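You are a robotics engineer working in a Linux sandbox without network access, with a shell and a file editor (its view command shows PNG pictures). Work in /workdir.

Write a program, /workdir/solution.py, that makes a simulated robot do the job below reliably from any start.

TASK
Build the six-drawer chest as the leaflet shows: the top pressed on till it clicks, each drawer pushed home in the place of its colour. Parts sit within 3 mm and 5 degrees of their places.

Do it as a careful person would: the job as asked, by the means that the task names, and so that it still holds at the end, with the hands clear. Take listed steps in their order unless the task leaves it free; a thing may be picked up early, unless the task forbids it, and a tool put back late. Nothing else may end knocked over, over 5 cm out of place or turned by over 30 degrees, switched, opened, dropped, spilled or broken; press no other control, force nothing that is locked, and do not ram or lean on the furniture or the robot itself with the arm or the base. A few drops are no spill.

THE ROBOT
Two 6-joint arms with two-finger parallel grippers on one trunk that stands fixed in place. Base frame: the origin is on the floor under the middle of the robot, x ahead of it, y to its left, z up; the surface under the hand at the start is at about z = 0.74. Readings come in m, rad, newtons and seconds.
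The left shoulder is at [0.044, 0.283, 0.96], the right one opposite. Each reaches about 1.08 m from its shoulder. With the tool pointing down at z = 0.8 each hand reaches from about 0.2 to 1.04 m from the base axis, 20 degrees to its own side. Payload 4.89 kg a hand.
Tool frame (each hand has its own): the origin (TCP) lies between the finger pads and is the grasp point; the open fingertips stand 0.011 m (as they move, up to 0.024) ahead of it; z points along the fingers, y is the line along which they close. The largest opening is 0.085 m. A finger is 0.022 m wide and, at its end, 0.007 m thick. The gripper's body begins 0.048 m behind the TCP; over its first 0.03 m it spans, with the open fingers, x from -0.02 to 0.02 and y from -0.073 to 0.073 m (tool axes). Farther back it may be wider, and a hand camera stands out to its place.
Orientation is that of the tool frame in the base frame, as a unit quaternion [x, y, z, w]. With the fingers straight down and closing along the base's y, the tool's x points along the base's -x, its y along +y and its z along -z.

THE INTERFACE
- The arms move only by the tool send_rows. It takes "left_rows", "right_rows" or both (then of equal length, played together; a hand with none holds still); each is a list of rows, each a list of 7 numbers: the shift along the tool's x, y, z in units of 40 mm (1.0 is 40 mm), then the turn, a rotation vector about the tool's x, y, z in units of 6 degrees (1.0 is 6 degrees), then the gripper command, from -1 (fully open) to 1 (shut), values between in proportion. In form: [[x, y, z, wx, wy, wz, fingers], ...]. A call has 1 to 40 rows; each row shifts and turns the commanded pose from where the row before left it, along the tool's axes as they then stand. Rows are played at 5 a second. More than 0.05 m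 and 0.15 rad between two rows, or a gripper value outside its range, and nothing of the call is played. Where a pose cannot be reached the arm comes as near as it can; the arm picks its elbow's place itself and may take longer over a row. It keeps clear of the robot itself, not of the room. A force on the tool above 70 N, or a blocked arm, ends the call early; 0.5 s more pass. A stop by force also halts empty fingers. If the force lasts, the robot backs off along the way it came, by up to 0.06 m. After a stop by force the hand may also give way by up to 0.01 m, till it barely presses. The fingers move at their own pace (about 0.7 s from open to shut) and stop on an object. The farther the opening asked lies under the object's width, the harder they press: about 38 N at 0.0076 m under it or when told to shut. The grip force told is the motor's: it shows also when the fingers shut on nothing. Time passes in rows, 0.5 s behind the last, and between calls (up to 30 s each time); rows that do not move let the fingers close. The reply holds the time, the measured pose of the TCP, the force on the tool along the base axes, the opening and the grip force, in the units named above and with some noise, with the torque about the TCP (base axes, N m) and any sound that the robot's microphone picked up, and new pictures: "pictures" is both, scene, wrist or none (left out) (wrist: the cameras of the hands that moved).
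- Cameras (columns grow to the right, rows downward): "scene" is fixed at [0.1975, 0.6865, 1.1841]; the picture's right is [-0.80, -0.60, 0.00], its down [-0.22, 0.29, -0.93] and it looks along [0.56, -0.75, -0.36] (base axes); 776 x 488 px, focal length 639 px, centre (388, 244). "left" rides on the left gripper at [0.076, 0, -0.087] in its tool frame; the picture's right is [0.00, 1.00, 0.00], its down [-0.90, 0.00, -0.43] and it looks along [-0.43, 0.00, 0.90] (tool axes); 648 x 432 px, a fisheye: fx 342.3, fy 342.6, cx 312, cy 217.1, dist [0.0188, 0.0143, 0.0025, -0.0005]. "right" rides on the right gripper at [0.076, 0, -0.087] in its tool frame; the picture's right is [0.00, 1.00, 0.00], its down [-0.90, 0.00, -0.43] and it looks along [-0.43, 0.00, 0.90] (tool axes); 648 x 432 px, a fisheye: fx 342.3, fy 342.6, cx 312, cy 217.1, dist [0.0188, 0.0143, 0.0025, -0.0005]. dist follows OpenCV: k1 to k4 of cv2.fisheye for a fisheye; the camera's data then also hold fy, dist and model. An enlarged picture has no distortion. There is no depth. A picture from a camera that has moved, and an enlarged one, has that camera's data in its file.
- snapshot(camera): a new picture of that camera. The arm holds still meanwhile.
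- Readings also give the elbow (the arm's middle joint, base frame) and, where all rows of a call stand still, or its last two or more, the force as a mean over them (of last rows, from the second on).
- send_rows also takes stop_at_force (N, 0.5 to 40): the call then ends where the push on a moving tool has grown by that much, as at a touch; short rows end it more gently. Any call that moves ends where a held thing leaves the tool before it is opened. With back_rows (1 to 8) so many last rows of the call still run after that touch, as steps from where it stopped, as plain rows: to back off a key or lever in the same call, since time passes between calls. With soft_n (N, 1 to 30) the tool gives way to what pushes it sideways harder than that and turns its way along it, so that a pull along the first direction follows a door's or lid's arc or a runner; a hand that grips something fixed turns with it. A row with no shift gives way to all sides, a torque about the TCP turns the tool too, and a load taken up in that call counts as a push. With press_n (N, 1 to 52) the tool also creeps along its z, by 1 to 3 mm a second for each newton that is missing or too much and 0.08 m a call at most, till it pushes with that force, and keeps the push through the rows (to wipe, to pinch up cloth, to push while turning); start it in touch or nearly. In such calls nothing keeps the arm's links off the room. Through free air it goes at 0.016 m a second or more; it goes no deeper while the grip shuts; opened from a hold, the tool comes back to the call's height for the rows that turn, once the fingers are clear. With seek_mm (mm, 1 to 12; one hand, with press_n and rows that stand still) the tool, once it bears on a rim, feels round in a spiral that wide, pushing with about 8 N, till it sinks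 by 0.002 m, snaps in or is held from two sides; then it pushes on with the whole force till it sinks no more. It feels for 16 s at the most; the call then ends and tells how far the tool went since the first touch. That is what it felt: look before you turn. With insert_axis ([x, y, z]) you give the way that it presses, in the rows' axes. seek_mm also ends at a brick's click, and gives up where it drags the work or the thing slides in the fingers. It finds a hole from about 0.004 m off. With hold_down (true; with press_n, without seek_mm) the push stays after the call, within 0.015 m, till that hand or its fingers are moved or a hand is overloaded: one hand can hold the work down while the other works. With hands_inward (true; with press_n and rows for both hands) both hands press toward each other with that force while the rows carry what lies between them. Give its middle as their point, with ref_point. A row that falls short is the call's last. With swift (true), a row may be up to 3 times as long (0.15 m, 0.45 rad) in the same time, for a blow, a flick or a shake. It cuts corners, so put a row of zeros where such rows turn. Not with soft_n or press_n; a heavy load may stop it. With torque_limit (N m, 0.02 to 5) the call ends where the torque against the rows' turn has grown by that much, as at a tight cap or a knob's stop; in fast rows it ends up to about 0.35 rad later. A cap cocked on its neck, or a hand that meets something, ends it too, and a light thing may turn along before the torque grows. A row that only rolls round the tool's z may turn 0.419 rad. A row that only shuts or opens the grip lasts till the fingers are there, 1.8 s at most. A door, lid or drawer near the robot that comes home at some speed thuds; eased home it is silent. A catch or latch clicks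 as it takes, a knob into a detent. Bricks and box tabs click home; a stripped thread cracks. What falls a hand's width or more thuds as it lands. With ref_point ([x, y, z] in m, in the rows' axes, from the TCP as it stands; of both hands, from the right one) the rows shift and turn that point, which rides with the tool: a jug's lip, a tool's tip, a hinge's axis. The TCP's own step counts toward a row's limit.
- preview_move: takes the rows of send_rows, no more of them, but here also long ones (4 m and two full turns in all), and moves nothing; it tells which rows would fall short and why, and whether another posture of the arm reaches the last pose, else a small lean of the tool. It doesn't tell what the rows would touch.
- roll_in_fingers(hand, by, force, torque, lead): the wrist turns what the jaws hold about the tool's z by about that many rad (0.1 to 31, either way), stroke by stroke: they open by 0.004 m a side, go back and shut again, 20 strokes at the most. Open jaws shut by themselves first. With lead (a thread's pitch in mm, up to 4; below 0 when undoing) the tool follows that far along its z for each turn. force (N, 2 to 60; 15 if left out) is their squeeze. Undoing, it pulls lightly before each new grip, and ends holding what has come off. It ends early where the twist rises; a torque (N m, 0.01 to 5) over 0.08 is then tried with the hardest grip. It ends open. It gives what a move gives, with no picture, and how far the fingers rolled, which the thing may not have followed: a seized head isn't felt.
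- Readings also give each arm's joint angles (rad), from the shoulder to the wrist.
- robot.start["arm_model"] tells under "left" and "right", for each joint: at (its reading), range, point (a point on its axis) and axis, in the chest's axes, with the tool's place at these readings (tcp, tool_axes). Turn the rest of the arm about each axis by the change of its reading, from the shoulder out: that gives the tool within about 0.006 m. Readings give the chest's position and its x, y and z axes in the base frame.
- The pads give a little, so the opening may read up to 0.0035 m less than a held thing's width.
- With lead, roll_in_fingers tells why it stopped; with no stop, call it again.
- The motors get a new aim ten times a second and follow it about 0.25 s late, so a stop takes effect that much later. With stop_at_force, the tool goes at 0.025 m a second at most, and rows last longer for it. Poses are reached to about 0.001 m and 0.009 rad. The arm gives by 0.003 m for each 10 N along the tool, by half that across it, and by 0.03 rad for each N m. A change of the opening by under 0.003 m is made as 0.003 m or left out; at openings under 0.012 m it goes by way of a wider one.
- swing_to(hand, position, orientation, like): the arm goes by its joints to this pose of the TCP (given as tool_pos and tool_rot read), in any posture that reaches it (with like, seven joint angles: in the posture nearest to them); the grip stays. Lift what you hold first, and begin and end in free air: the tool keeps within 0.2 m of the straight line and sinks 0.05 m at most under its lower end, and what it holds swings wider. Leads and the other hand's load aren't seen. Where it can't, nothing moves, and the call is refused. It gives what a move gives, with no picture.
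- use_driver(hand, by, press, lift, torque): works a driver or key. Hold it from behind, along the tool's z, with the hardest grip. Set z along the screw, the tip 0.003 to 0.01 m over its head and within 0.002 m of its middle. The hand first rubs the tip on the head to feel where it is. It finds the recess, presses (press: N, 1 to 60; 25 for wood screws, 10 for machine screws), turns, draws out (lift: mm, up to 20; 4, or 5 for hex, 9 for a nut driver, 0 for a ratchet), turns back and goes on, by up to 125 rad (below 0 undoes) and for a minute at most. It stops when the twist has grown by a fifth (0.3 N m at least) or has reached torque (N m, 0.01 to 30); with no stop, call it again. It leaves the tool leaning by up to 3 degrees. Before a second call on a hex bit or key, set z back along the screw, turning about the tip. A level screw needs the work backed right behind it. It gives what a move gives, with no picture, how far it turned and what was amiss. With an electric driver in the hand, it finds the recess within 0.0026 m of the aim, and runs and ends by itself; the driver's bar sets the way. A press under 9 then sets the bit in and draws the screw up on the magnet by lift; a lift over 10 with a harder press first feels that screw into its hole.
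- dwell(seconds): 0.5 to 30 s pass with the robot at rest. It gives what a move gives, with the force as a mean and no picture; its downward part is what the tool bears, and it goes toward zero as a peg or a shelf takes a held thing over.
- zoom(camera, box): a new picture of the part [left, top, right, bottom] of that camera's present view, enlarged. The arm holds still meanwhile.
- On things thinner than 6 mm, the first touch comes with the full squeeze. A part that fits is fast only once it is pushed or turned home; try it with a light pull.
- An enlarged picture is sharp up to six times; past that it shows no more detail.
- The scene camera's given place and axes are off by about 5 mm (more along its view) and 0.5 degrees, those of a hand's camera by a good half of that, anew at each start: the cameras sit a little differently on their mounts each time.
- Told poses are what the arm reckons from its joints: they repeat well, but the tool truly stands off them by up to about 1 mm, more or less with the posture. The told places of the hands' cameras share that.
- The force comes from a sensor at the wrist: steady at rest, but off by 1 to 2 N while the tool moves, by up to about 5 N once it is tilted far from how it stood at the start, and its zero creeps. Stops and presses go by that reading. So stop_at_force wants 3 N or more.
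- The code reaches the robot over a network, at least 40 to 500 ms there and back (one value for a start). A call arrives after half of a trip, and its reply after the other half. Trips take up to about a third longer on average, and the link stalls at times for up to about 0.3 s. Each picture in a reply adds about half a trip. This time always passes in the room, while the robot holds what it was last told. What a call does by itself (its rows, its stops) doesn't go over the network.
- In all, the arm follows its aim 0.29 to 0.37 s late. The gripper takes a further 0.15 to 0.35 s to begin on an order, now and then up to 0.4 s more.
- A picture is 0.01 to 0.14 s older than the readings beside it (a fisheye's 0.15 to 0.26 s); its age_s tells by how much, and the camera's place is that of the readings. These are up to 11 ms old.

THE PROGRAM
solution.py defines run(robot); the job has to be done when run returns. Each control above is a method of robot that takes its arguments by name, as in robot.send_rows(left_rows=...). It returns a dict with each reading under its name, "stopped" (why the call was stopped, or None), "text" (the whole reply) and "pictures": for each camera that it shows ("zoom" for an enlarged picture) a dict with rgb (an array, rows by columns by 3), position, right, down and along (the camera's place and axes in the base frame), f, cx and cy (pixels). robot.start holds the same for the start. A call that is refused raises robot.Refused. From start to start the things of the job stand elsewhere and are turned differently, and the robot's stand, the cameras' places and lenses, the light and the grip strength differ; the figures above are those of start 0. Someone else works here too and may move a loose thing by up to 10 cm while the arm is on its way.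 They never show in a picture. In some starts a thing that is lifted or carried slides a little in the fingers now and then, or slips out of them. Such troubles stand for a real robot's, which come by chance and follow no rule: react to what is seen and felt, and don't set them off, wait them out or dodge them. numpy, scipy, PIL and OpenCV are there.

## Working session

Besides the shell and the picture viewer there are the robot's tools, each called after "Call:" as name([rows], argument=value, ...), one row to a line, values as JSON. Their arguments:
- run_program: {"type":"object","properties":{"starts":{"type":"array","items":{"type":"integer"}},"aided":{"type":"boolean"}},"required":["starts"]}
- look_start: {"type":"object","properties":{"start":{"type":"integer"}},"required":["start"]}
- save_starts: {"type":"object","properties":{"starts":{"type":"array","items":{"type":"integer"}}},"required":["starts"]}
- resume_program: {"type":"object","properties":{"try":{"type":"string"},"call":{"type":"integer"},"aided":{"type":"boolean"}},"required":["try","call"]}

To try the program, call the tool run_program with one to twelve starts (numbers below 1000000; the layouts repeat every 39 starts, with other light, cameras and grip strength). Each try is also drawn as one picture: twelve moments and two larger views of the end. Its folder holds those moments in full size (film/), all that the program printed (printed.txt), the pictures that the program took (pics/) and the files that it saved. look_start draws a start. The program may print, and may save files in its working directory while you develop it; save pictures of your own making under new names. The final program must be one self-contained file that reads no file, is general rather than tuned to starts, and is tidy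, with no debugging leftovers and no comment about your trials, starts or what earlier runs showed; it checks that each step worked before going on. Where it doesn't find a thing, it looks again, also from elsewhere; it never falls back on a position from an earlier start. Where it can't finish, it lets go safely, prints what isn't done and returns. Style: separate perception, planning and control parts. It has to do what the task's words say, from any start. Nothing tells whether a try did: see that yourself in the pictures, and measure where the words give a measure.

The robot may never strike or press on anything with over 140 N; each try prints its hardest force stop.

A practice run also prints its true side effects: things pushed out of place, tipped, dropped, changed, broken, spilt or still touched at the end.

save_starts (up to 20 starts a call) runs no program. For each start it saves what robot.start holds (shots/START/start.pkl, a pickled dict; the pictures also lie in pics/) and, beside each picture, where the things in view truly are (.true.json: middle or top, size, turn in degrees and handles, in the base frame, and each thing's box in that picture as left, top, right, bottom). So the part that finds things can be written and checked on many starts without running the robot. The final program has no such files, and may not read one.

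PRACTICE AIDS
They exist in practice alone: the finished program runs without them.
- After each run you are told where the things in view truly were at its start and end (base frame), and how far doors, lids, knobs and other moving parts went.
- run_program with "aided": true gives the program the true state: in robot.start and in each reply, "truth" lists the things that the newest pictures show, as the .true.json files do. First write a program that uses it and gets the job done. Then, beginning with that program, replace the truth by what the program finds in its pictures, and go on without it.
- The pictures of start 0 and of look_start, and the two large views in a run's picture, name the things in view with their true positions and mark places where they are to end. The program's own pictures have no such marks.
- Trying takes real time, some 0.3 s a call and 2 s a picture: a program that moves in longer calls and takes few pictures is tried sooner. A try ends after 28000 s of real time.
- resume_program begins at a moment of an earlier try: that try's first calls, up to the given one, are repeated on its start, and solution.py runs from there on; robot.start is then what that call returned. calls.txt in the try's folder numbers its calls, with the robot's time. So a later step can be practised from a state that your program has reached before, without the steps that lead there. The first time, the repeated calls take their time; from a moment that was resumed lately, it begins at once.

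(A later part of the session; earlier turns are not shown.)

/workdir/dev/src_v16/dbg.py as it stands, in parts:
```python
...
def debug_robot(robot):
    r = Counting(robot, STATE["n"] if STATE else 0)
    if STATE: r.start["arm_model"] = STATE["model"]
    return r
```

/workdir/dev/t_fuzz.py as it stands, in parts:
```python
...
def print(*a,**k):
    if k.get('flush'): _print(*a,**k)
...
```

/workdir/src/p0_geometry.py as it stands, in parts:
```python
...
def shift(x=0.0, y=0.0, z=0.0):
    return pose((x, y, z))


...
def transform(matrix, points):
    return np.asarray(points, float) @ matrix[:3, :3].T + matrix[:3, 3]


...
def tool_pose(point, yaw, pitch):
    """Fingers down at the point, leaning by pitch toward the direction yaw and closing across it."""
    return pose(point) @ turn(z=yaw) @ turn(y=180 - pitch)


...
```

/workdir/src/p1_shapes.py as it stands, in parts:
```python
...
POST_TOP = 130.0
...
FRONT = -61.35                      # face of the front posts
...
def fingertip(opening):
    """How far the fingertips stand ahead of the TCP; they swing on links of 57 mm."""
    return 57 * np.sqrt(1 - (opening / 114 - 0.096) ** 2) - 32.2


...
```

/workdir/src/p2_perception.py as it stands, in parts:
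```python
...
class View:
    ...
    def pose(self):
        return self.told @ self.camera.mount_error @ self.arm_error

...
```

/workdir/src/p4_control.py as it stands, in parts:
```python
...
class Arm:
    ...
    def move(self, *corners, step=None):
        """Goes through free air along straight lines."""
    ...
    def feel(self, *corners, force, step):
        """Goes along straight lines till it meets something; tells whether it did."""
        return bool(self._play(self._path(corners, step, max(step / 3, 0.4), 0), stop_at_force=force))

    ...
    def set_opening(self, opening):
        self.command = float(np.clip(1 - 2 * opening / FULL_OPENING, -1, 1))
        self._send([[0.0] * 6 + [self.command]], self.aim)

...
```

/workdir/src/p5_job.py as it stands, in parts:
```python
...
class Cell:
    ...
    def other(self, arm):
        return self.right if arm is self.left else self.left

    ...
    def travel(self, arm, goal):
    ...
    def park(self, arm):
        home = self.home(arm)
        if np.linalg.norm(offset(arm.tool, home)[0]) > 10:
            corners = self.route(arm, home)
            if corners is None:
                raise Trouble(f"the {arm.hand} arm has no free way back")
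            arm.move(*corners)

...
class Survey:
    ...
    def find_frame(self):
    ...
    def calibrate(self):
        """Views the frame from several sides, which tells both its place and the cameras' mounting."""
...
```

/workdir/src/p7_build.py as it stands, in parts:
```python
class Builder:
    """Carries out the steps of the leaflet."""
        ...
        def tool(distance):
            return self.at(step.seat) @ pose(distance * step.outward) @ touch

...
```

```bash
cd /workdir && grep -h -B4 "\] fallen shelf 0.[6-9]" runs/024_start42/log.txt runs/024_start50/log.txt runs/024_start54/log.txt runs/018_start12/log.txt | cut -c8-110 | awk 'NR<=110'
```

```text
  way up (779.93 188.01 764.90 | 0.21 0.04 179.97) 0.91 1253 78
  way up (665.91 188.06 764.74 | -0.20 -0.08 -0.04) 0.95 1331 5
  way up (664.54 187.88 768.79 | 179.56 -0.33 -0.12) 0.58 1223 304
  marks shelf [0.67 0.17]
fallen shelf 0.95 (-201.28 208.00 11.20 | -0.20 -0.08 0.00) 6

  way up (779.98 274.00 764.80 | 0.31 0.05 179.95) 0.92 1154 103
  way up (666.07 274.12 764.49 | -0.28 -0.06 -0.05) 0.97 968 7
  way up (664.59 273.44 768.73 | 179.32 -0.31 -0.16) 0.63 1171 353
  marks shelf [0.14 0.47]
fallen shelf 0.92 (-201.27 294.03 11.17 | -0.31 -0.05 -0.01) 6

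  way up (779.95 188.07 764.65 | 0.26 0.08 179.97) 0.9 1050 96
  way up (665.92 188.13 764.43 | -0.19 -0.10 -0.04) 0.96 1154 7
  way up (663.99 188.13 766.26 | -178.78 -1.61 -0.30) 0.47 863 518
  marks shelf [0.42 0.11]
fallen shelf 0.96 (-201.14 207.80 9.82 | -0.19 -0.10 0.03) 6

  way up (734.54 12.52 752.55 | -0.05 -27.81 0.18) 0.93 977 41
  way up (835.42 12.83 805.74 | 0.04 27.77 -179.82) 0.96 961 5
  way up (834.48 12.82 808.80 | -179.96 27.67 -179.82) 0.77 970 121
  marks shelf [0.07 0.5 ]
fallen shelf 0.76 (-32.44 32.68 53.55 | -179.96 27.87 -179.75) 6

  way up (680.42 -170.78 755.13 | -1.91 -0.68 -0.09) 0.93 275 13
  way up (794.63 -170.96 754.13 | 3.52 0.26 179.97) 0.8 451 26
  way up (791.54 -168.64 753.44 | 178.93 0.48 179.82) 0.63 559 127
  marks shelf [0.46 0.08]
fallen shelf 0.63 (-75.14 -148.83 -1.17 | 178.93 0.48 179.88) 6

  way up (729.64 174.85 765.19 | 0.14 -0.02 179.98) 0.9 1140 114
  way up (615.69 174.89 765.03 | -0.13 -0.01 -0.02) 0.99 1269 6
  way up (614.45 174.40 770.27 | 179.38 -0.39 -0.18) 0.65 1268 310
  marks shelf [0.25 0.19]
fallen shelf 0.99 (-200.50 294.90 11.43 | -0.13 -0.01 -0.17) 6

  way up (669.44 -86.10 760.88 | -179.88 -24.00 0.01) 0.7 1158 245
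  way up (774.06 -86.13 806.88 | 179.96 24.05 -179.95) 0.79 1034 85
  way up (775.63 -86.12 804.44 | -0.05 24.05 -179.95) 0.93 994 32
  marks shelf [0.5  0.11]
fallen shelf 0.94 (-144.98 33.62 4.32 | 0.04 -24.04 -0.13) 6

  way up (671.57 -86.17 757.50 | 0.01 -24.05 0.04) 0.91 549 6
  way up (775.69 -86.11 804.36 | -0.04 24.04 -179.97) 0.93 903 35
  way up (774.51 -86.12 807.65 | 179.91 24.03 -179.95) 0.77 998 116
  marks shelf [0.06 0.5 ]
fallen shelf 0.77 (-146.11 33.64 7.86 | -179.91 -24.03 -0.11) 6

  way up (661.71 -86.34 760.51 | -180.00 -22.33 0.14) 0.6 1043 302
  way up (759.32 -85.65 808.39 | -179.56 30.10 -179.76) 0.58 1075 413
  way up (768.93 -86.06 801.68 | -0.06 22.27 -179.88) 0.94 937 39
  marks shelf [0.   0.11]
fallen shelf 0.94 (-153.59 33.30 4.69 | 0.02 -22.26 0.13) 6

  way up (661.63 -86.40 760.59 | 180.00 -22.31 0.15) 0.58 1059 286
  way up (759.48 -85.71 808.77 | -179.01 30.06 -179.59) 0.58 1066 416
  way up (768.94 -86.09 801.73 | -0.03 22.27 -179.87) 0.94 934 42
  marks shelf [0.   0.17]
fallen shelf 0.94 (-153.81 33.25 4.61 | -0.00 -22.27 0.13) 6

  way up (661.69 -86.64 760.50 | -180.00 -22.32 0.15) 0.56 1050 294
  way up (759.45 -86.00 808.08 | -179.67 30.01 -179.77) 0.57 1086 415
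  way up (769.10 -86.29 801.74 | -0.08 22.22 -179.86) 0.94 933 39
  marks shelf [0.   0.08]
fallen shelf 0.94 (-153.74 33.01 4.34 | 0.02 -22.31 0.13) 6

  way up (661.63 -86.44 760.50 | 179.97 -22.34 0.13) 0.63 1061 284
  way up (761.23 -85.81 807.66 | -179.61 28.35 -179.80) 0.53 983 439
  way up (768.88 -86.15 801.43 | -0.03 22.35 -179.88) 0.94 935 41
  marks shelf [0.   0.11]
fallen shelf 0.94 (-153.78 33.22 4.36 | 0.00 -22.31 0.12) 6

  way up (660.91 -86.42 760.19 | -179.93 -22.35 0.15) 0.63 1058 295
  way up (759.49 -85.88 808.31 | 179.96 30.07 -179.94) 0.56 1063 437
  way up (768.84 -86.18 801.42 | -0.04 22.28 -179.86) 0.94 932 43
  marks shelf [0.   0.14]
fallen shelf 0.94 (-153.91 33.15 4.27 | 0.01 -22.30 0.14) 6

  way up (663.33 -86.41 758.22 | 0.00 -22.31 0.15) 0.94 989 19
  way up (768.83 -86.13 801.70 | -0.02 22.28 -179.86) 0.94 929 47
  way up (759.75 -85.79 808.86 | -179.41 30.01 -179.76) 0.52 995 477
  marks shelf [0.   0.17]
fallen shelf 0.94 (-153.92 33.22 4.49 | 0.00 -22.31 0.13) 6

  way up (661.10 -86.30 760.31 | -179.94 -22.30 0.14) 0.57 1049 304
  way up (759.48 -85.75 808.95 | -179.66 30.14 -179.85) 0.59 1080 402
  way up (768.89 -86.08 801.37 | -0.03 22.31 -179.87) 0.95 932 44
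  marks shelf [0.   0.14]
fallen shelf 0.94 (-153.81 33.27 4.30 | 0.01 -22.29 0.12) 6

  way up (663.34 -86.36 758.11 | 0.07 -22.31 0.14) 0.92 989 19
  way up (768.86 -86.12 801.59 | -0.08 22.27 -179.88) 0.93 927 49
  way up (759.52 -85.71 808.55 | -179.21 30.18 -179.63) 0.57 1053 427
  marks shelf [0.   0.14]
fallen shelf 0.92 (-153.91 33.26 4.37 | 0.07 -22.31 0.12) 6

  way up (663.27 -86.26 758.30 | 0.05 -22.30 0.14) 0.91 987 22
  way up (768.53 -86.00 801.60 | -0.06 22.32 -179.88) 0.92 926 52
  way up (760.68 -85.54 807.57 | -179.41 28.54 -179.72) 0.54 988 452
  marks shelf [0.   0.11]
fallen shelf 0.91 (-153.98 33.37 4.57 | 0.05 -22.30 0.12) 6

  way up (768.83 -85.99 801.47 | -0.09 22.31 -179.88) 0.94 931 46
  way up (663.33 -85.91 759.23 | -1.15 -22.36 0.14) 0.78 972 107
  way up (661.79 -85.85 761.54 | 179.87 -22.30 0.10) 0.53 1019 385
  marks shelf [0.14 0.  ]
fallen shelf 0.94 (-48.42 33.60 47.73 | -0.09 22.31 -179.90) 6

  way up (779.18 187.47 765.35 | -0.40 -0.01 179.93) 0.73 1134 127
  way up (665.25 187.66 764.81 | 0.30 -0.01 -0.07) 0.87 1297 8
```

```bash
cd /workdir && grep -h -B5 "\] fallen \(red\|blue\|yellow\|top\|back\|upright\)" runs/0[12]*/log.txt | grep -v resting | cut -c8-110 | head -70; ls runs | tr '\n' ' '
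```

```text
  fallen? upright (969.24 -87.06 746.93 | -88.40 0.01 -68.92) 0.75 True
  way up (971.79 -85.63 748.97 | -90.00 0.01 -69.09) 0.77 2037 442
  way up (1077.12 -44.06 757.14 | 94.94 1.26 -68.29) 0.48 1408 675
  way up (1077.15 -44.06 757.12 | -94.95 -1.26 111.71) 0.48 1413 670
  way up (971.79 -85.63 748.96 | 90.00 -0.01 110.91) 0.77 2034 445
fallen upright 0.77 (155.28 -15.54 -2.66 | -90.00 0.01 -68.91) 3

  fallen? drawer (798.04 -241.68 784.26 | -179.69 0.70 -15.93) 0.79 False
  way up (685.70 -128.23 782.89 | 90.07 1.42 -121.44) 0.86 1938 658
  way up (659.93 -111.62 784.19 | -89.68 1.51 -121.33) 0.55 1392 871
  way up (602.51 -206.08 781.06 | 89.66 -2.33 58.96) 0.6 1309 893
  way up (631.95 -217.75 777.61 | -89.28 -6.33 61.12) 0.42 1237 1314
fallen red drawer 0.86 (-132.93 -107.85 29.82 | 90.07 1.42 -121.59) 6

  fallen? upright (992.32 77.03 750.10 | -91.62 -0.16 -109.26) 0.64 True
  way up (956.43 89.53 749.26 | -89.98 -0.03 -109.21) 0.81 3816 942
  way up (1064.91 51.20 755.64 | 96.19 -0.60 -109.63) 0.48 2697 1403
  way up (1064.91 51.21 755.65 | -96.19 0.59 70.37) 0.47 2694 1406
  way up (956.43 89.53 749.26 | 89.98 0.03 70.79) 0.81 3816 942
fallen upright 0.81 (139.81 109.86 -2.86 | 89.98 0.03 70.71) 6

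  fallen? shelf (666.34 138.42 761.73 | 4.87 -0.03 -0.13) 0.26 True
  way up (816.04 156.71 771.95 | -89.58 -2.33 -10.55) 0.91 2009 86
  way up (837.61 272.71 772.82 | 90.42 -2.33 -10.55) 0.91 2008 87
  way up (837.61 272.71 772.81 | -90.42 2.33 169.45) 0.91 2009 86
  way up (816.04 156.71 771.95 | 89.58 2.33 169.45) 0.91 2008 87
fallen back sheet 0.91 (-50.82 226.17 18.63 | -89.58 -2.33 -10.42) 6

  fallen? drawer (801.83 -270.02 754.59 | 0.05 -0.15 -0.03) 0.97 False
  way up (823.48 -536.76 758.61 | -15.49 4.48 -163.97) 0.97 1653 101
  way up (823.45 -547.01 783.33 | 159.50 4.57 -163.97) 0.7 673 286
  way up (718.22 -576.64 775.92 | -164.89 -4.66 16.05) 0.84 677 257
  way up (719.33 -568.89 747.03 | 15.26 -6.25 17.42) 0.37 976 752
fallen red drawer 0.97 (7.89 -416.51 4.33 | -15.49 4.48 -163.94) 3

  fallen? upright (818.89 -111.00 934.79 | 93.20 3.32 179.95) 0.36 True
  way up (801.91 136.25 767.15 | -82.70 11.78 -119.51) 0.9 3743 203
  way up (899.47 77.82 781.20 | 97.43 11.85 -119.50) 0.61 2520 1233
  way up (899.19 77.98 781.20 | -97.42 -11.84 60.50) 0.62 2473 1278
  way up (801.91 136.25 767.15 | 82.69 -11.78 60.49) 0.9 3741 205
fallen upright 0.9 (-65.05 156.15 12.93 | 82.70 -11.78 60.51) 6

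  fallen? upright (814.00 141.45 766.71 | -83.06 10.84 -127.92) 0.84 True
  way up (814.51 140.53 766.80 | -82.43 10.95 -127.89) 0.88 3730 318
  way up (902.24 68.62 781.57 | 97.63 10.96 -127.88) 0.63 2643 1328
  way up (902.24 68.63 781.56 | -97.63 -10.96 52.12) 0.63 2646 1325
  way up (814.51 140.53 766.80 | 82.43 -10.95 52.11) 0.88 3731 317
fallen upright 0.88 (-52.46 160.45 12.57 | 82.43 -10.95 52.14) 6

  fallen? drawer (635.08 -270.17 728.26 | -3.50 -0.30 -0.11) 0.38 False
  way up (823.27 -536.62 758.15 | -15.50 4.44 -163.94) 0.97 1650 104
  way up (823.40 -545.05 787.37 | 164.66 4.38 -163.95) 0.74 789 161
  way up (718.22 -577.12 774.73 | -163.29 -4.39 16.04) 0.74 610 326
  way up (717.53 -567.18 749.27 | 15.47 -4.66 16.10) 0.57 1211 520
fallen red drawer 0.97 (7.29 -416.31 4.61 | -15.50 4.44 -163.95) 3
002_start0 003_start0 004_start0 005_start0 006_start0 007_start0 007_start1 007_start3 007_start5 008_start0 008_start1 008_start11 008_start19 009_start0 010_start0 011_start0 011_start1 011_start16 012_start1 013_start1 014_start0 014_start1 014_start2 014_start3 014_start4 014_start5 015_start1 015_start10 015_start11 015_start12 015_start13 015_start3 015_start4 015_start5 015_start6 015_start7 015_start8 015_start9 016_start1 016_start10 016_start11 016_start2 016_start3 016_start4 016_start9 017_start0 017_start12 017_start13 017_start14 017_start15 017_start16 017_start5 017_start6 017_start7 017_start8 018_start0 018_start1 018_start12 018_start13 018_start14 018_start5 018_start6 018_start7 018_start8 019_start0 019_start5 020_start5 021_start0 022_start0 023_start0 024_start40 024_start41 024_start42 024_start43 024_start48 024_start49 024_start50 024_start53 024_start54 024_start56 024_start57 024_start58 025_start41 025_start42 025_start43 025_start48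 025_start50 025_start54 025_start56 025_start57 025_start58 
```

```bash
cd /workdir && cat dev/build.py; cat dev/x_room.py | head -20; cat > dev/x_touch.py <<'E'
def run(robot):
    robot = debug_robot(robot)
    b = Builder(robot); cell = b.cell
    b.survey.find_frame(); b.survey.calibrate()
    frame = b.scene.frame
    out = []
    for arm in (cell.left, cell.right):
        cell.park(cell.other(arm))
        arm.set_opening(0)
        for pitch in (0, 0, 0):
            touch = frame.pose @ tool_pose((FRONT + 5, 0, POST_TOP + fingertip(0)), 0, 0)
            if len(out) % 3 == 0:
                cell.scene.surveyed = True
                arm.move(shift(z=150) @ touch)
                arm.move(shift(z=8) @ touch)
            met = arm.feel(shift(z=-7) @ touch, force=3, step=1)
            out.append((round(float(arm.tool[2, 3] - fingertip(0) - POST_TOP), 2), round(float(arm.force[2]), 1)))
            arm.move(shift(z=8) @ touch, step=5)
        arm.move(shift(z=150) @ touch)
        cell.scene.surveyed = False
    print("calib", frame.pose[2, 3].round(2), out)
E
python3 dev/build.py extra=dev/x_touch.py
```

```text
"""build.py [final] [state=PATH] [extra=FILE]: assembles solution.py from src/"""
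import sys, glob, base64, re
args = dict(a.split('=') if '=' in a else (a, 1) for a in sys.argv[1:])
text = '\n\n'.join(open(f).read().rstrip('\n') + '\n' for f in sorted(glob.glob('/workdir/src/p[0-9]_*.py')))
if 'final' in args:
    text = ''.join(l for l in text.splitlines(True) if not l.rstrip().endswith('# DBG'))
else:
    text += '\n\n' + open('/workdir/src/dbg.py').read()
    if 'state' in args:
        text += '\nSTATE = _pickle.loads(_b64.b64decode(%r))\n' % base64.b64encode(open(args['state'], 'rb').read())
    if 'v' in args: text += '\nVERBOSE[0] = True\n'
    if 'stop' in args: text += '\nSTOP_AT_TROUBLE = True\n'
    if 'extra' in args: text += '\n' + open(args['extra']).read()
compile(text, 'solution.py', 'exec')
open('/workdir/solution.py', 'w').write(text); print(len(text.splitlines()), 'lines')
def run(robot):
    robot = debug_robot(robot); c = Cell(robot); L, R = c.left, c.right
    R.move(tool_pose((850, -250, 1020), 0, 20))
    for p, yaw, pitch in (((620, 100, 1250), -110, 65), ((450, 50, 1150), -100, 75), ((420, 0, 1400), -100, 60)):
        L.move(tool_pose(p, yaw, pitch)); robot.snapshot(camera="left")
    L.move(tool_pose((550, 300, 1150), 0, 0))
    for p, yaw, pitch in (((740, -400, 1080), -125, 60), ((600, -400, 1200), -125, 60)):
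        R.move(tool_pose((700, -300, 1100), -60, 20)); R.move(tool_pose(p, yaw, pitch)); robot.snapshot(camera="right")
2430 lines
```

Call:
run_program(starts=[42,48,50,56,57,80])

```text
start 42: the program crashed; ended at 45 s after 25 calls; force stops 0; side effects: none; picture: runs/026_start42/film.png
truly, at the start (base frame, m): ribbed upright middle [0.9, 0.14, 0.811], turned -90.0 degrees; ribbed upright middle [0.9, 0.202, 0.811], turned -90.0 degrees; ribbed upright middle [0.9, 0.264, 0.811], turned -90.0 degrees; back sheet middle [0.88, 0.341, 0.811], turned 0.0 degrees; chest shelf middle [0.722, 0.102, 0.763], turned -90.0 degrees; chest shelf middle [0.722, 0.188, 0.763], turned -90.0 degrees; chest shelf middle [0.722, 0.274, 0.763], turned -90.0 degrees; chest shelf middle [0.722, 0.36, 0.763], turned -90.0 degrees; small yellow drawer middle [0.899, -0.262, 0.77], turned -90.0 degrees; small blue drawer middle [0.729, -0.17, 0.77], turned -90.0 degrees; small blue drawer middle [0.921, -0.379, 0.77], turned -147.0 degrees; small red drawer middle [0.899, -0.17, 0.77], turned -90.0 degrees; small red drawer middle [0.699, -0.376, 0.77], turned 174.0 degrees; small yellow drawer middle [0.697, -0.257, 0.77], turned -90.0 degrees; chest top middle [0.711, -0.02, 0.77], turned -90.0 degrees; chest kit board middle [0.805, -0.02, 0.758], turned -90.0 degrees
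truly, at the end (base frame, m): ribbed upright middle [0.9, 0.14, 0.811], turned -90.0 degrees; ribbed upright middle [0.9, 0.202, 0.811], turned -90.0 degrees; ribbed upright middle [0.9, 0.264, 0.811], turned -90.0 degrees; back sheet middle [0.88, 0.341, 0.811], turned 0.0 degrees; chest shelf middle [0.722, 0.102, 0.763], turned -90.0 degrees; chest shelf middle [0.722, 0.188, 0.763], turned -90.0 degrees; chest shelf middle [0.722, 0.274, 0.763], turned -90.0 degrees; chest shelf middle [0.722, 0.36, 0.763], turned -90.0 degrees; small yellow drawer middle [0.899, -0.262, 0.77], turned -90.0 degrees; small blue drawer middle [0.729, -0.17, 0.77], turned -90.0 degrees; small blue drawer middle [0.921, -0.379, 0.77], turned -147.0 degrees; small red drawer middle [0.899, -0.17, 0.77], turned -90.0 degrees; small red drawer middle [0.699, -0.376, 0.77], turned 174.0 degrees; small yellow drawer middle [0.697, -0.257, 0.77], turned -90.0 degrees; chest top middle [0.711, -0.02, 0.77], turned -90.0 degrees; chest frame middle [0.866, -0.02, 0.821], turned -90.0 degrees
Traceback (most recent call last):
  File "solution.py", line 2423, in run
    arm.move(shift(z=150) @ touch)
    ~~~~~~~~^^^^^^^^^^^^^^^^^^^^^^
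  File "solution.py", line 1519, in move
    raise Trouble(f"the {self.hand} arm fell short by {np.linalg.norm(distance):.0f} mm")
<run_path>.Trouble: the left arm fell short by 14 mm

start 48: the program crashed; ended at 50 s after 25 calls; force stops 0; side effects: none; picture: runs/026_start48/film.png
truly, at the start (base frame, m): ribbed upright middle [0.9, 0.14, 0.811], turned -90.0 degrees; ribbed upright middle [0.9, 0.202, 0.811], turned -90.0 degrees; ribbed upright middle [0.9, 0.264, 0.811], turned -90.0 degrees; back sheet middle [0.88, 0.341, 0.811], turned 0.0 degrees; chest shelf middle [0.722, 0.102, 0.763], turned -90.0 degrees; chest shelf middle [0.722, 0.188, 0.763], turned -90.0 degrees; chest shelf middle [0.722, 0.274, 0.763], turned -90.0 degrees; chest shelf middle [0.722, 0.36, 0.763], turned -90.0 degrees; small yellow drawer middle [0.899, -0.262, 0.77], turned -90.0 degrees; small blue drawer middle [0.729, -0.17, 0.77], turned -90.0 degrees; small blue drawer middle [0.901, -0.423, 0.77], turned 56.0 degrees; small red drawer middle [0.899, -0.17, 0.77], turned -90.0 degrees; small red drawer middle [0.742, -0.429, 0.77], turned -120.0 degrees; small yellow drawer middle [0.729, -0.262, 0.77], turned -90.0 degrees; chest top middle [0.711, -0.02, 0.77], turned -90.0 degrees
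truly, at the end (base frame, m): ribbed upright middle [0.9, 0.14, 0.811], turned -90.0 degrees; ribbed upright middle [0.9, 0.202, 0.811], turned -90.0 degrees; ribbed upright middle [0.9, 0.264, 0.811], turned -90.0 degrees; back sheet middle [0.88, 0.341, 0.811], turned 0.0 degrees; chest shelf middle [0.722, 0.102, 0.763], turned -90.0 degrees; chest shelf middle [0.722, 0.188, 0.763], turned -90.0 degrees; chest shelf middle [0.722, 0.274, 0.763], turned -90.0 degrees; chest shelf middle [0.722, 0.36, 0.763], turned -90.0 degrees; small yellow drawer middle [0.899, -0.262, 0.77], turned -90.0 degrees; small blue drawer middle [0.729, -0.17, 0.77], turned -90.0 degrees; small blue drawer middle [0.901, -0.423, 0.77], turned 56.0 degrees; small red drawer middle [0.899, -0.17, 0.77], turned -90.0 degrees; small red drawer middle [0.742, -0.429, 0.77], turned -120.0 degrees; small yellow drawer middle [0.729, -0.262, 0.77], turned -90.0 degrees; chest top middle [0.711, -0.02, 0.77], turned -90.0 degrees; chest frame middle [0.866, -0.02, 0.821], turned -90.0 degrees
Traceback (most recent call last):
  File "solution.py", line 2423, in run
    arm.move(shift(z=150) @ touch)
    ~~~~~~~~^^^^^^^^^^^^^^^^^^^^^^
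  File "solution.py", line 1519, in move
    raise Trouble(f"the {self.hand} arm fell short by {np.linalg.norm(distance):.0f} mm")
<run_path>.Trouble: the left arm fell short by 14 mm

start 50: the program crashed; ended at 63 s after 33 calls; force stops 0; side effects: none; picture: runs/026_start50/film.png
truly, at the start (base frame, m): ribbed upright middle [0.85, 0.04, 0.811], turned -90.0 degrees; ribbed upright middle [0.85, 0.102, 0.811], turned -90.0 degrees; ribbed upright middle [0.85, 0.164, 0.811], turned -90.0 degrees; back sheet middle [0.83, 0.241, 0.811], turned 0.0 degrees; chest shelf middle [0.672, 0.002, 0.763], turned -90.0 degrees; chest shelf middle [0.672, 0.088, 0.763], turned -90.0 degrees; chest shelf middle [0.672, 0.174, 0.763], turned -90.0 degrees; chest shelf middle [0.672, 0.26, 0.763], turned -90.0 degrees; small yellow drawer middle [0.849, -0.362, 0.77], turned -90.0 degrees; small blue drawer middle [0.679, -0.27, 0.77], turned -90.0 degrees; small blue drawer middle [0.85, -0.515, 0.77], turned -123.0 degrees; small red drawer middle [0.86, -0.262, 0.77], turned 100.0 degrees; small red drawer middle [0.686, -0.491, 0.77], turned -60.0 degrees; small yellow drawer middle [0.655, -0.365, 0.77], turned -96.0 degrees; chest top middle [0.661, -0.12, 0.77], turned -90.0 degrees; chest frame middle [0.816, -0.12, 0.821], turned -90.0 degrees
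truly, at the end (base frame, m): ribbed upright middle [0.85, 0.04, 0.811], turned -90.0 degrees; ribbed upright middle [0.85, 0.102, 0.811], turned -90.0 degrees; ribbed upright middle [0.85, 0.164, 0.811], turned -90.0 degrees; back sheet middle [0.83, 0.241, 0.811], turned 0.0 degrees; chest shelf middle [0.672, 0.002, 0.763], turned -90.0 degrees; chest shelf middle [0.672, 0.088, 0.763], turned -90.0 degrees; chest shelf middle [0.672, 0.174, 0.763], turned -90.0 degrees; chest shelf middle [0.672, 0.26, 0.763], turned -90.0 degrees; small yellow drawer middle [0.849, -0.362, 0.77], turned -90.0 degrees; small blue drawer middle [0.679, -0.27, 0.77], turned -90.0 degrees; small blue drawer middle [0.85, -0.515, 0.77], turned -123.0 degrees; small red drawer middle [0.86, -0.262, 0.77], turned 100.0 degrees; small red drawer middle [0.686, -0.491, 0.77], turned -60.0 degrees; small yellow drawer middle [0.655, -0.365, 0.77], turned -96.0 degrees; chest top middle [0.661, -0.12, 0.77], turned -90.0 degrees; chest frame middle [0.816, -0.12, 0.821], turned -90.0 degrees
Traceback (most recent call last):
  File "solution.py", line 2428, in run
    arm.move(shift(z=150) @ touch)
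    ~~~~~~~~^^^^^^^^^^^^^^^^^^^^^^
  File "solution.py", line 1519, in move
    raise Trouble(f"the {self.hand} arm fell short by {np.linalg.norm(distance):.0f} mm")
<run_path>.Trouble: the left arm fell short by 69 mm

start 56: the program crashed; ended at 45 s after 25 calls; force stops 0; side effects: none; picture: runs/026_start56/film.png
truly, at the start (base frame, m): ribbed upright middle [0.85, 0.04, 0.811], turned -90.0 degrees; ribbed upright middle [0.85, 0.102, 0.811], turned -90.0 degrees; ribbed upright middle [0.85, 0.164, 0.811], turned -90.0 degrees; back sheet middle [0.83, 0.241, 0.811], turned 0.0 degrees; chest shelf middle [0.672, 0.002, 0.763], turned -90.0 degrees; chest shelf middle [0.672, 0.088, 0.763], turned -90.0 degrees; chest shelf middle [0.672, 0.174, 0.763], turned -90.0 degrees; chest shelf middle [0.672, 0.26, 0.763], turned -90.0 degrees; small yellow drawer middle [0.849, -0.362, 0.77], turned -90.0 degrees; small blue drawer middle [0.679, -0.27, 0.77], turned -90.0 degrees; small blue drawer middle [0.9, -0.489, 0.77], turned -179.0 degrees; small red drawer middle [0.849, -0.27, 0.77], turned -90.0 degrees; small red drawer middle [0.779, -0.555, 0.769], turned 107.0 degrees; small yellow drawer middle [0.64, -0.523, 0.77], turned 155.0 degrees; chest top middle [0.661, -0.12, 0.77], turned -90.0 degrees; chest frame middle [0.816, -0.12, 0.821], turned -90.0 degrees
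truly, at the end (base frame, m): ribbed upright middle [0.85, 0.04, 0.811], turned -90.0 degrees; ribbed upright middle [0.85, 0.102, 0.811], turned -90.0 degrees; ribbed upright middle [0.85, 0.164, 0.811], turned -90.0 degrees; back sheet middle [0.83, 0.241, 0.811], turned 0.0 degrees; chest shelf middle [0.672, 0.002, 0.763], turned -90.0 degrees; chest shelf middle [0.672, 0.088, 0.763], turned -90.0 degrees; chest shelf middle [0.672, 0.174, 0.763], turned -90.0 degrees; chest shelf middle [0.672, 0.26, 0.763], turned -90.0 degrees; small yellow drawer middle [0.849, -0.362, 0.77], turned -90.0 degrees; small blue drawer middle [0.679, -0.27, 0.77], turned -90.0 degrees; small blue drawer middle [0.9, -0.489, 0.77], turned -179.0 degrees; small red drawer middle [0.849, -0.27, 0.77], turned -90.0 degrees; small red drawer middle [0.779, -0.555, 0.769], turned 107.0 degrees; small yellow drawer middle [0.64, -0.523, 0.77], turned 155.0 degrees; chest top middle [0.661, -0.12, 0.77], turned -90.0 degrees; chest frame middle [0.816, -0.12, 0.821], turned -90.0 degrees
Traceback (most recent call last):
  File "solution.py", line 2423, in run
    arm.move(shift(z=150) @ touch)
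    ~~~~~~~~^^^^^^^^^^^^^^^^^^^^^^
  File "solution.py", line 1519, in move
    raise Trouble(f"the {self.hand} arm fell short by {np.linalg.norm(distance):.0f} mm")
<run_path>.Trouble: the left arm fell short by 50 mm

start 57: the program crashed; ended at 46 s after 25 calls; force stops 0; side effects: none; picture: runs/026_start57/film.png
truly, at the start (base frame, m): ribbed upright middle [0.85, 0.04, 0.811], turned -90.0 degrees; ribbed upright middle [0.85, 0.102, 0.811], turned -90.0 degrees; ribbed upright middle [0.85, 0.164, 0.811], turned -90.0 degrees; back sheet middle [0.83, 0.241, 0.811], turned 0.0 degrees; chest shelf middle [0.672, 0.002, 0.763], turned -90.0 degrees; chest shelf middle [0.672, 0.088, 0.763], turned -90.0 degrees; chest shelf middle [0.672, 0.174, 0.763], turned -90.0 degrees; chest shelf middle [0.672, 0.26, 0.763], turned -90.0 degrees; small yellow drawer middle [0.85, -0.362, 0.77], turned -90.0 degrees; small blue drawer middle [0.629, -0.269, 0.77], turned -71.0 degrees; small blue drawer middle [0.874, -0.518, 0.77], turned -36.0 degrees; small red drawer middle [0.85, -0.27, 0.77], turned -90.0 degrees; small red drawer middle [0.73, -0.522, 0.77], turned 139.0 degrees; small yellow drawer middle [0.68, -0.362, 0.77], turned -90.0 degrees; chest top middle [0.661, -0.12, 0.77], turned -90.0 degrees; chest frame middle [0.817, -0.12, 0.821], turned -90.0 degrees
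truly, at the end (base frame, m): ribbed upright middle [0.85, 0.04, 0.811], turned -90.0 degrees; ribbed upright middle [0.85, 0.102, 0.811], turned -90.0 degrees; ribbed upright middle [0.85, 0.164, 0.811], turned -90.0 degrees; back sheet middle [0.83, 0.241, 0.811], turned 0.0 degrees; chest shelf middle [0.672, 0.002, 0.763], turned -90.0 degrees; chest shelf middle [0.672, 0.088, 0.763], turned -90.0 degrees; chest shelf middle [0.672, 0.174, 0.763], turned -90.0 degrees; chest shelf middle [0.672, 0.26, 0.763], turned -90.0 degrees; small yellow drawer middle [0.85, -0.362, 0.77], turned -90.0 degrees; small blue drawer middle [0.629, -0.269, 0.77], turned -71.0 degrees; small blue drawer middle [0.874, -0.518, 0.77], turned -36.0 degrees; small red drawer middle [0.85, -0.27, 0.77], turned -90.0 degrees; small red drawer middle [0.73, -0.522, 0.77], turned 139.0 degrees; small yellow drawer middle [0.68, -0.362, 0.77], turned -90.0 degrees; chest top middle [0.661, -0.12, 0.77], turned -90.0 degrees; chest frame middle [0.817, -0.12, 0.821], turned -90.0 degrees
Traceback (most recent call last):
  File "solution.py", line 2423, in run
    arm.move(shift(z=150) @ touch)
    ~~~~~~~~^^^^^^^^^^^^^^^^^^^^^^
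  File "solution.py", line 1519, in move
    raise Trouble(f"the {self.hand} arm fell short by {np.linalg.norm(distance):.0f} mm")
<run_path>.Trouble: the left arm fell short by 10 mm

start 80: the program crashed; ended at 43 s after 25 calls; force stops 0; side effects: none; picture: runs/026_start80/film.png
truly, at the start (base frame, m): ribbed upright middle [0.9, 0.14, 0.811], turned -90.0 degrees; ribbed upright middle [0.9, 0.202, 0.811], turned -90.0 degrees; ribbed upright middle [0.9, 0.264, 0.811], turned -90.0 degrees; back sheet middle [0.88, 0.341, 0.811], turned 0.0 degrees; chest shelf middle [0.722, 0.102, 0.763], turned -90.0 degrees; chest shelf middle [0.722, 0.188, 0.763], turned -90.0 degrees; chest shelf middle [0.722, 0.274, 0.763], turned -90.0 degrees; chest shelf middle [0.722, 0.36, 0.763], turned -90.0 degrees; small yellow drawer middle [0.899, -0.262, 0.77], turned -90.0 degrees; small blue drawer middle [0.729, -0.17, 0.77], turned -90.0 degrees; small blue drawer middle [0.908, -0.417, 0.77], turned -81.0 degrees; small red drawer middle [0.899, -0.17, 0.77], turned -90.0 degrees; small red drawer middle [0.687, -0.414, 0.77], turned -76.0 degrees; small yellow drawer middle [0.729, -0.262, 0.77], turned -90.0 degrees; chest top middle [0.711, -0.02, 0.77], turned -90.0 degrees; chest frame middle [0.866, -0.02, 0.821], turned -90.0 degrees
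truly, at the end (base frame, m): ribbed upright middle [0.9, 0.14, 0.811], turned -90.0 degrees; ribbed upright middle [0.9, 0.202, 0.811], turned -90.0 degrees; ribbed upright middle [0.9, 0.264, 0.811], turned -90.0 degrees; back sheet middle [0.88, 0.341, 0.811], turned 0.0 degrees; chest shelf middle [0.722, 0.102, 0.763], turned -90.0 degrees; chest shelf middle [0.722, 0.188, 0.763], turned -90.0 degrees; chest shelf middle [0.722, 0.274, 0.763], turned -90.0 degrees; chest shelf middle [0.722, 0.36, 0.763], turned -90.0 degrees; small yellow drawer middle [0.899, -0.262, 0.77], turned -90.0 degrees; small blue drawer middle [0.729, -0.17, 0.77], turned -90.0 degrees; small blue drawer middle [0.908, -0.417, 0.77], turned -81.0 degrees; small red drawer middle [0.899, -0.17, 0.77], turned -90.0 degrees; small red drawer middle [0.687, -0.414, 0.77], turned -76.0 degrees; small yellow drawer middle [0.729, -0.262, 0.77], turned -90.0 degrees; chest top middle [0.711, -0.02, 0.77], turned -90.0 degrees; chest frame middle [0.866, -0.02, 0.821], turned -90.0 degrees
Traceback (most recent call last):
  File "solution.py", line 2423, in run
    arm.move(shift(z=150) @ touch)
    ~~~~~~~~^^^^^^^^^^^^^^^^^^^^^^
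  File "solution.py", line 1519, in move
    raise Trouble(f"the {self.hand} arm fell short by {np.linalg.norm(distance):.0f} mm")
<run_path>.Trouble: the left arm fell short by 14 mm
```

```bash
cd /workdir && cat > dev/x_touch.py <<'E'
def run(robot):
    robot = debug_robot(robot)
    b = Builder(robot); cell = b.cell
    b.survey.find_frame(); b.survey.calibrate()
    frame = b.scene.frame
    out = []
    b.scene.surveyed = True
    for arm in (cell.left, cell.right):
        cell.park(cell.other(arm))
        arm.set_opening(0)
        for pitch in (35, 20, 20):
            touch = frame.pose @ tool_pose((FRONT + 4, 0, POST_TOP), 0, pitch) @ shift(-11, 0, -fingertip(0))
            try:
                cell.travel(arm, shift(z=25) @ touch)
                arm.move(shift(z=7) @ touch, step=10)
                met = arm.feel(shift(z=-7) @ touch, force=3, step=1)
                out.append((round(float(transform(arm.tool, (11, 0, fingertip(0)))[2] - POST_TOP), 2), round(float(arm.force[2]), 1)))
                arm.move(shift(z=25) @ touch, step=10)
            except Trouble as t:
                out.append(str(t)[:30])
    print("calib", frame.pose[2, 3].round(2), out)
E
python3 dev/build.py extra=dev/x_touch.py
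```

```text
2430 lines
```

Call:
run_program(starts=[42,48,50,56])

```text
start 42: the program ran to its end; ended at 101 s after 50 calls; force stops 0; side effects: none; picture: runs/027_start42/film.png
truly, at the start (base frame, m): ribbed upright middle [0.9, 0.14, 0.811], turned -90.0 degrees; ribbed upright middle [0.9, 0.202, 0.811], turned -90.0 degrees; ribbed upright middle [0.9, 0.264, 0.811], turned -90.0 degrees; back sheet middle [0.88, 0.341, 0.811], turned 0.0 degrees; chest shelf middle [0.722, 0.102, 0.763], turned -90.0 degrees; chest shelf middle [0.722, 0.188, 0.763], turned -90.0 degrees; chest shelf middle [0.722, 0.274, 0.763], turned -90.0 degrees; chest shelf middle [0.722, 0.36, 0.763], turned -90.0 degrees; small yellow drawer middle [0.899, -0.262, 0.77], turned -90.0 degrees; small blue drawer middle [0.729, -0.17, 0.77], turned -90.0 degrees; small blue drawer middle [0.921, -0.379, 0.77], turned -147.0 degrees; small red drawer middle [0.899, -0.17, 0.77], turned -90.0 degrees; small red drawer middle [0.699, -0.376, 0.77], turned 174.0 degrees; small yellow drawer middle [0.697, -0.257, 0.77], turned -90.0 degrees; chest top middle [0.711, -0.02, 0.77], turned -90.0 degrees; chest kit board middle [0.805, -0.02, 0.758], turned -90.0 degrees
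truly, at the end (base frame, m): ribbed upright middle [0.9, 0.14, 0.811], turned -90.0 degrees; ribbed upright middle [0.9, 0.202, 0.811], turned -90.0 degrees; ribbed upright middle [0.9, 0.264, 0.811], turned -90.0 degrees; back sheet middle [0.88, 0.341, 0.811], turned 0.0 degrees; chest shelf middle [0.722, 0.102, 0.763], turned -90.0 degrees; chest shelf middle [0.722, 0.188, 0.763], turned -90.0 degrees; chest shelf middle [0.722, 0.274, 0.763], turned -90.0 degrees; chest shelf middle [0.722, 0.36, 0.763], turned -90.0 degrees; small yellow drawer middle [0.899, -0.262, 0.77], turned -90.0 degrees; small blue drawer middle [0.729, -0.17, 0.77], turned -90.0 degrees; small blue drawer middle [0.921, -0.379, 0.77], turned -147.0 degrees; small red drawer middle [0.899, -0.17, 0.77], turned -90.0 degrees; small red drawer middle [0.699, -0.376, 0.77], turned 174.0 degrees; small yellow drawer middle [0.697, -0.257, 0.77], turned -90.0 degrees; chest top middle [0.711, -0.02, 0.77], turned -90.0 degrees; chest frame middle [0.866, -0.02, 0.821], turned -90.0 degrees
calib 753.62 [(750.91, 2.8), (751.09, 2.2), (751.18, 1.9), (752.01, -0.8), (751.88, -0.3), (752.08, 0.4)]

start 48: the program ran to its end; ended at 111 s after 50 calls; force stops 0; side effects: none; picture: runs/027_start48/film.png
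truly, at the start (base frame, m): ribbed upright middle [0.9, 0.14, 0.811], turned -90.0 degrees; ribbed upright middle [0.9, 0.202, 0.811], turned -90.0 degrees; ribbed upright middle [0.9, 0.264, 0.811], turned -90.0 degrees; back sheet middle [0.88, 0.341, 0.811], turned 0.0 degrees; chest shelf middle [0.722, 0.102, 0.763], turned -90.0 degrees; chest shelf middle [0.722, 0.188, 0.763], turned -90.0 degrees; chest shelf middle [0.722, 0.274, 0.763], turned -90.0 degrees; chest shelf middle [0.722, 0.36, 0.763], turned -90.0 degrees; small yellow drawer middle [0.899, -0.262, 0.77], turned -90.0 degrees; small blue drawer middle [0.729, -0.17, 0.77], turned -90.0 degrees; small blue drawer middle [0.901, -0.423, 0.77], turned 56.0 degrees; small red drawer middle [0.899, -0.17, 0.77], turned -90.0 degrees; small red drawer middle [0.742, -0.429, 0.77], turned -120.0 degrees; small yellow drawer middle [0.729, -0.262, 0.77], turned -90.0 degrees; chest top middle [0.711, -0.02, 0.77], turned -90.0 degrees
truly, at the end (base frame, m): ribbed upright middle [0.9, 0.14, 0.811], turned -90.0 degrees; ribbed upright middle [0.9, 0.202, 0.811], turned -90.0 degrees; ribbed upright middle [0.9, 0.264, 0.811], turned -90.0 degrees; back sheet middle [0.88, 0.341, 0.811], turned 0.0 degrees; chest shelf middle [0.722, 0.102, 0.763], turned -90.0 degrees; chest shelf middle [0.722, 0.188, 0.763], turned -90.0 degrees; chest shelf middle [0.722, 0.274, 0.763], turned -90.0 degrees; chest shelf middle [0.722, 0.36, 0.763], turned -90.0 degrees; small yellow drawer middle [0.899, -0.262, 0.77], turned -90.0 degrees; small blue drawer middle [0.729, -0.17, 0.77], turned -90.0 degrees; small blue drawer middle [0.901, -0.423, 0.77], turned 56.0 degrees; small red drawer middle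 [0.899, -0.17, 0.77], turned -90.0 degrees; small red drawer middle [0.742, -0.429, 0.77], turned -120.0 degrees; small yellow drawer middle [0.729, -0.262, 0.77], turned -90.0 degrees; chest top middle [0.711, -0.02, 0.77], turned -90.0 degrees; chest frame middle [0.866, -0.02, 0.821], turned -90.0 degrees
calib 752.57 [(751.01, 0.7), (750.98, 1.4), (750.98, 1.1), (751.39, 1.3), (751.38, 1.4), (751.38, 0.5)]

start 50: the program ran to its end; ended at 99 s after 50 calls; force stops 0; side effects: none; picture: runs/027_start50/film.png
truly, at the start (base frame, m): ribbed upright middle [0.85, 0.04, 0.811], turned -90.0 degrees; ribbed upright middle [0.85, 0.102, 0.811], turned -90.0 degrees; ribbed upright middle [0.85, 0.164, 0.811], turned -90.0 degrees; back sheet middle [0.83, 0.241, 0.811], turned 0.0 degrees; chest shelf middle [0.672, 0.002, 0.763], turned -90.0 degrees; chest shelf middle [0.672, 0.088, 0.763], turned -90.0 degrees; chest shelf middle [0.672, 0.174, 0.763], turned -90.0 degrees; chest shelf middle [0.672, 0.26, 0.763], turned -90.0 degrees; small yellow drawer middle [0.849, -0.362, 0.77], turned -90.0 degrees; small blue drawer middle [0.679, -0.27, 0.77], turned -90.0 degrees; small blue drawer middle [0.85, -0.515, 0.77], turned -123.0 degrees; small red drawer middle [0.86, -0.262, 0.77], turned 100.0 degrees; small red drawer middle [0.686, -0.491, 0.77], turned -60.0 degrees; small yellow drawer middle [0.655, -0.365, 0.77], turned -96.0 degrees; chest top middle [0.661, -0.12, 0.77], turned -90.0 degrees; chest frame middle [0.816, -0.12, 0.821], turned -90.0 degrees
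truly, at the end (base frame, m): ribbed upright middle [0.85, 0.04, 0.811], turned -90.0 degrees; ribbed upright middle [0.85, 0.102, 0.811], turned -90.0 degrees; ribbed upright middle [0.85, 0.164, 0.811], turned -90.0 degrees; back sheet middle [0.83, 0.241, 0.811], turned 0.0 degrees; chest shelf middle [0.672, 0.002, 0.763], turned -90.0 degrees; chest shelf middle [0.672, 0.088, 0.763], turned -90.0 degrees; chest shelf middle [0.672, 0.174, 0.763], turned -90.0 degrees; chest shelf middle [0.672, 0.26, 0.763], turned -90.0 degrees; small yellow drawer middle [0.849, -0.362, 0.77], turned -90.0 degrees; small blue drawer middle [0.679, -0.27, 0.77], turned -90.0 degrees; small blue drawer middle [0.85, -0.515, 0.77], turned -123.0 degrees; small red drawer middle [0.86, -0.262, 0.77], turned 100.0 degrees; small red drawer middle [0.686, -0.491, 0.77], turned -60.0 degrees; small yellow drawer middle [0.655, -0.365, 0.77], turned -96.0 degrees; chest top middle [0.661, -0.12, 0.77], turned -90.0 degrees; chest frame middle [0.816, -0.12, 0.821], turned -90.0 degrees
calib 753.25 [(751.0, 1.4), (750.98, 1.4), (750.88, 1.7), (750.99, 1.6), (751.18, 1.4), (751.28, 0.4)]

start 56: the program ran to its end; ended at 100 s after 50 calls; force stops 0; side effects: none; picture: runs/027_start56/film.png
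truly, at the start (base frame, m): ribbed upright middle [0.85, 0.04, 0.811], turned -90.0 degrees; ribbed upright middle [0.85, 0.102, 0.811], turned -90.0 degrees; ribbed upright middle [0.85, 0.164, 0.811], turned -90.0 degrees; back sheet middle [0.83, 0.241, 0.811], turned 0.0 degrees; chest shelf middle [0.672, 0.002, 0.763], turned -90.0 degrees; chest shelf middle [0.672, 0.088, 0.763], turned -90.0 degrees; chest shelf middle [0.672, 0.174, 0.763], turned -90.0 degrees; chest shelf middle [0.672, 0.26, 0.763], turned -90.0 degrees; small yellow drawer middle [0.849, -0.362, 0.77], turned -90.0 degrees; small blue drawer middle [0.679, -0.27, 0.77], turned -90.0 degrees; small blue drawer middle [0.9, -0.489, 0.77], turned -179.0 degrees; small red drawer middle [0.849, -0.27, 0.77], turned -90.0 degrees; small red drawer middle [0.779, -0.555, 0.769], turned 107.0 degrees; small yellow drawer middle [0.64, -0.523, 0.77], turned 155.0 degrees; chest top middle [0.661, -0.12, 0.77], turned -90.0 degrees; chest frame middle [0.816, -0.12, 0.821], turned -90.0 degrees
truly, at the end (base frame, m): ribbed upright middle [0.85, 0.04, 0.811], turned -90.0 degrees; ribbed upright middle [0.85, 0.102, 0.811], turned -90.0 degrees; ribbed upright middle [0.85, 0.164, 0.811], turned -90.0 degrees; back sheet middle [0.83, 0.241, 0.811], turned 0.0 degrees; chest shelf middle [0.672, 0.002, 0.763], turned -90.0 degrees; chest shelf middle [0.672, 0.088, 0.763], turned -90.0 degrees; chest shelf middle [0.672, 0.174, 0.763], turned -90.0 degrees; chest shelf middle [0.672, 0.26, 0.763], turned -90.0 degrees; small yellow drawer middle [0.849, -0.362, 0.77], turned -90.0 degrees; small blue drawer middle [0.679, -0.27, 0.77], turned -90.0 degrees; small blue drawer middle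 [0.9, -0.489, 0.77], turned -179.0 degrees; small red drawer middle [0.849, -0.27, 0.77], turned -90.0 degrees; small red drawer middle [0.779, -0.555, 0.769], turned 107.0 degrees; small yellow drawer middle [0.64, -0.523, 0.77], turned 155.0 degrees; chest top middle [0.661, -0.12, 0.77], turned -90.0 degrees; chest frame middle [0.816, -0.12, 0.821], turned -90.0 degrees
calib 753.96 [(752.21, 2.4), (752.08, 1.8), (751.88, 1.7), (751.61, 1.2), (751.58, 1.0), (751.58, 0.5)]
```

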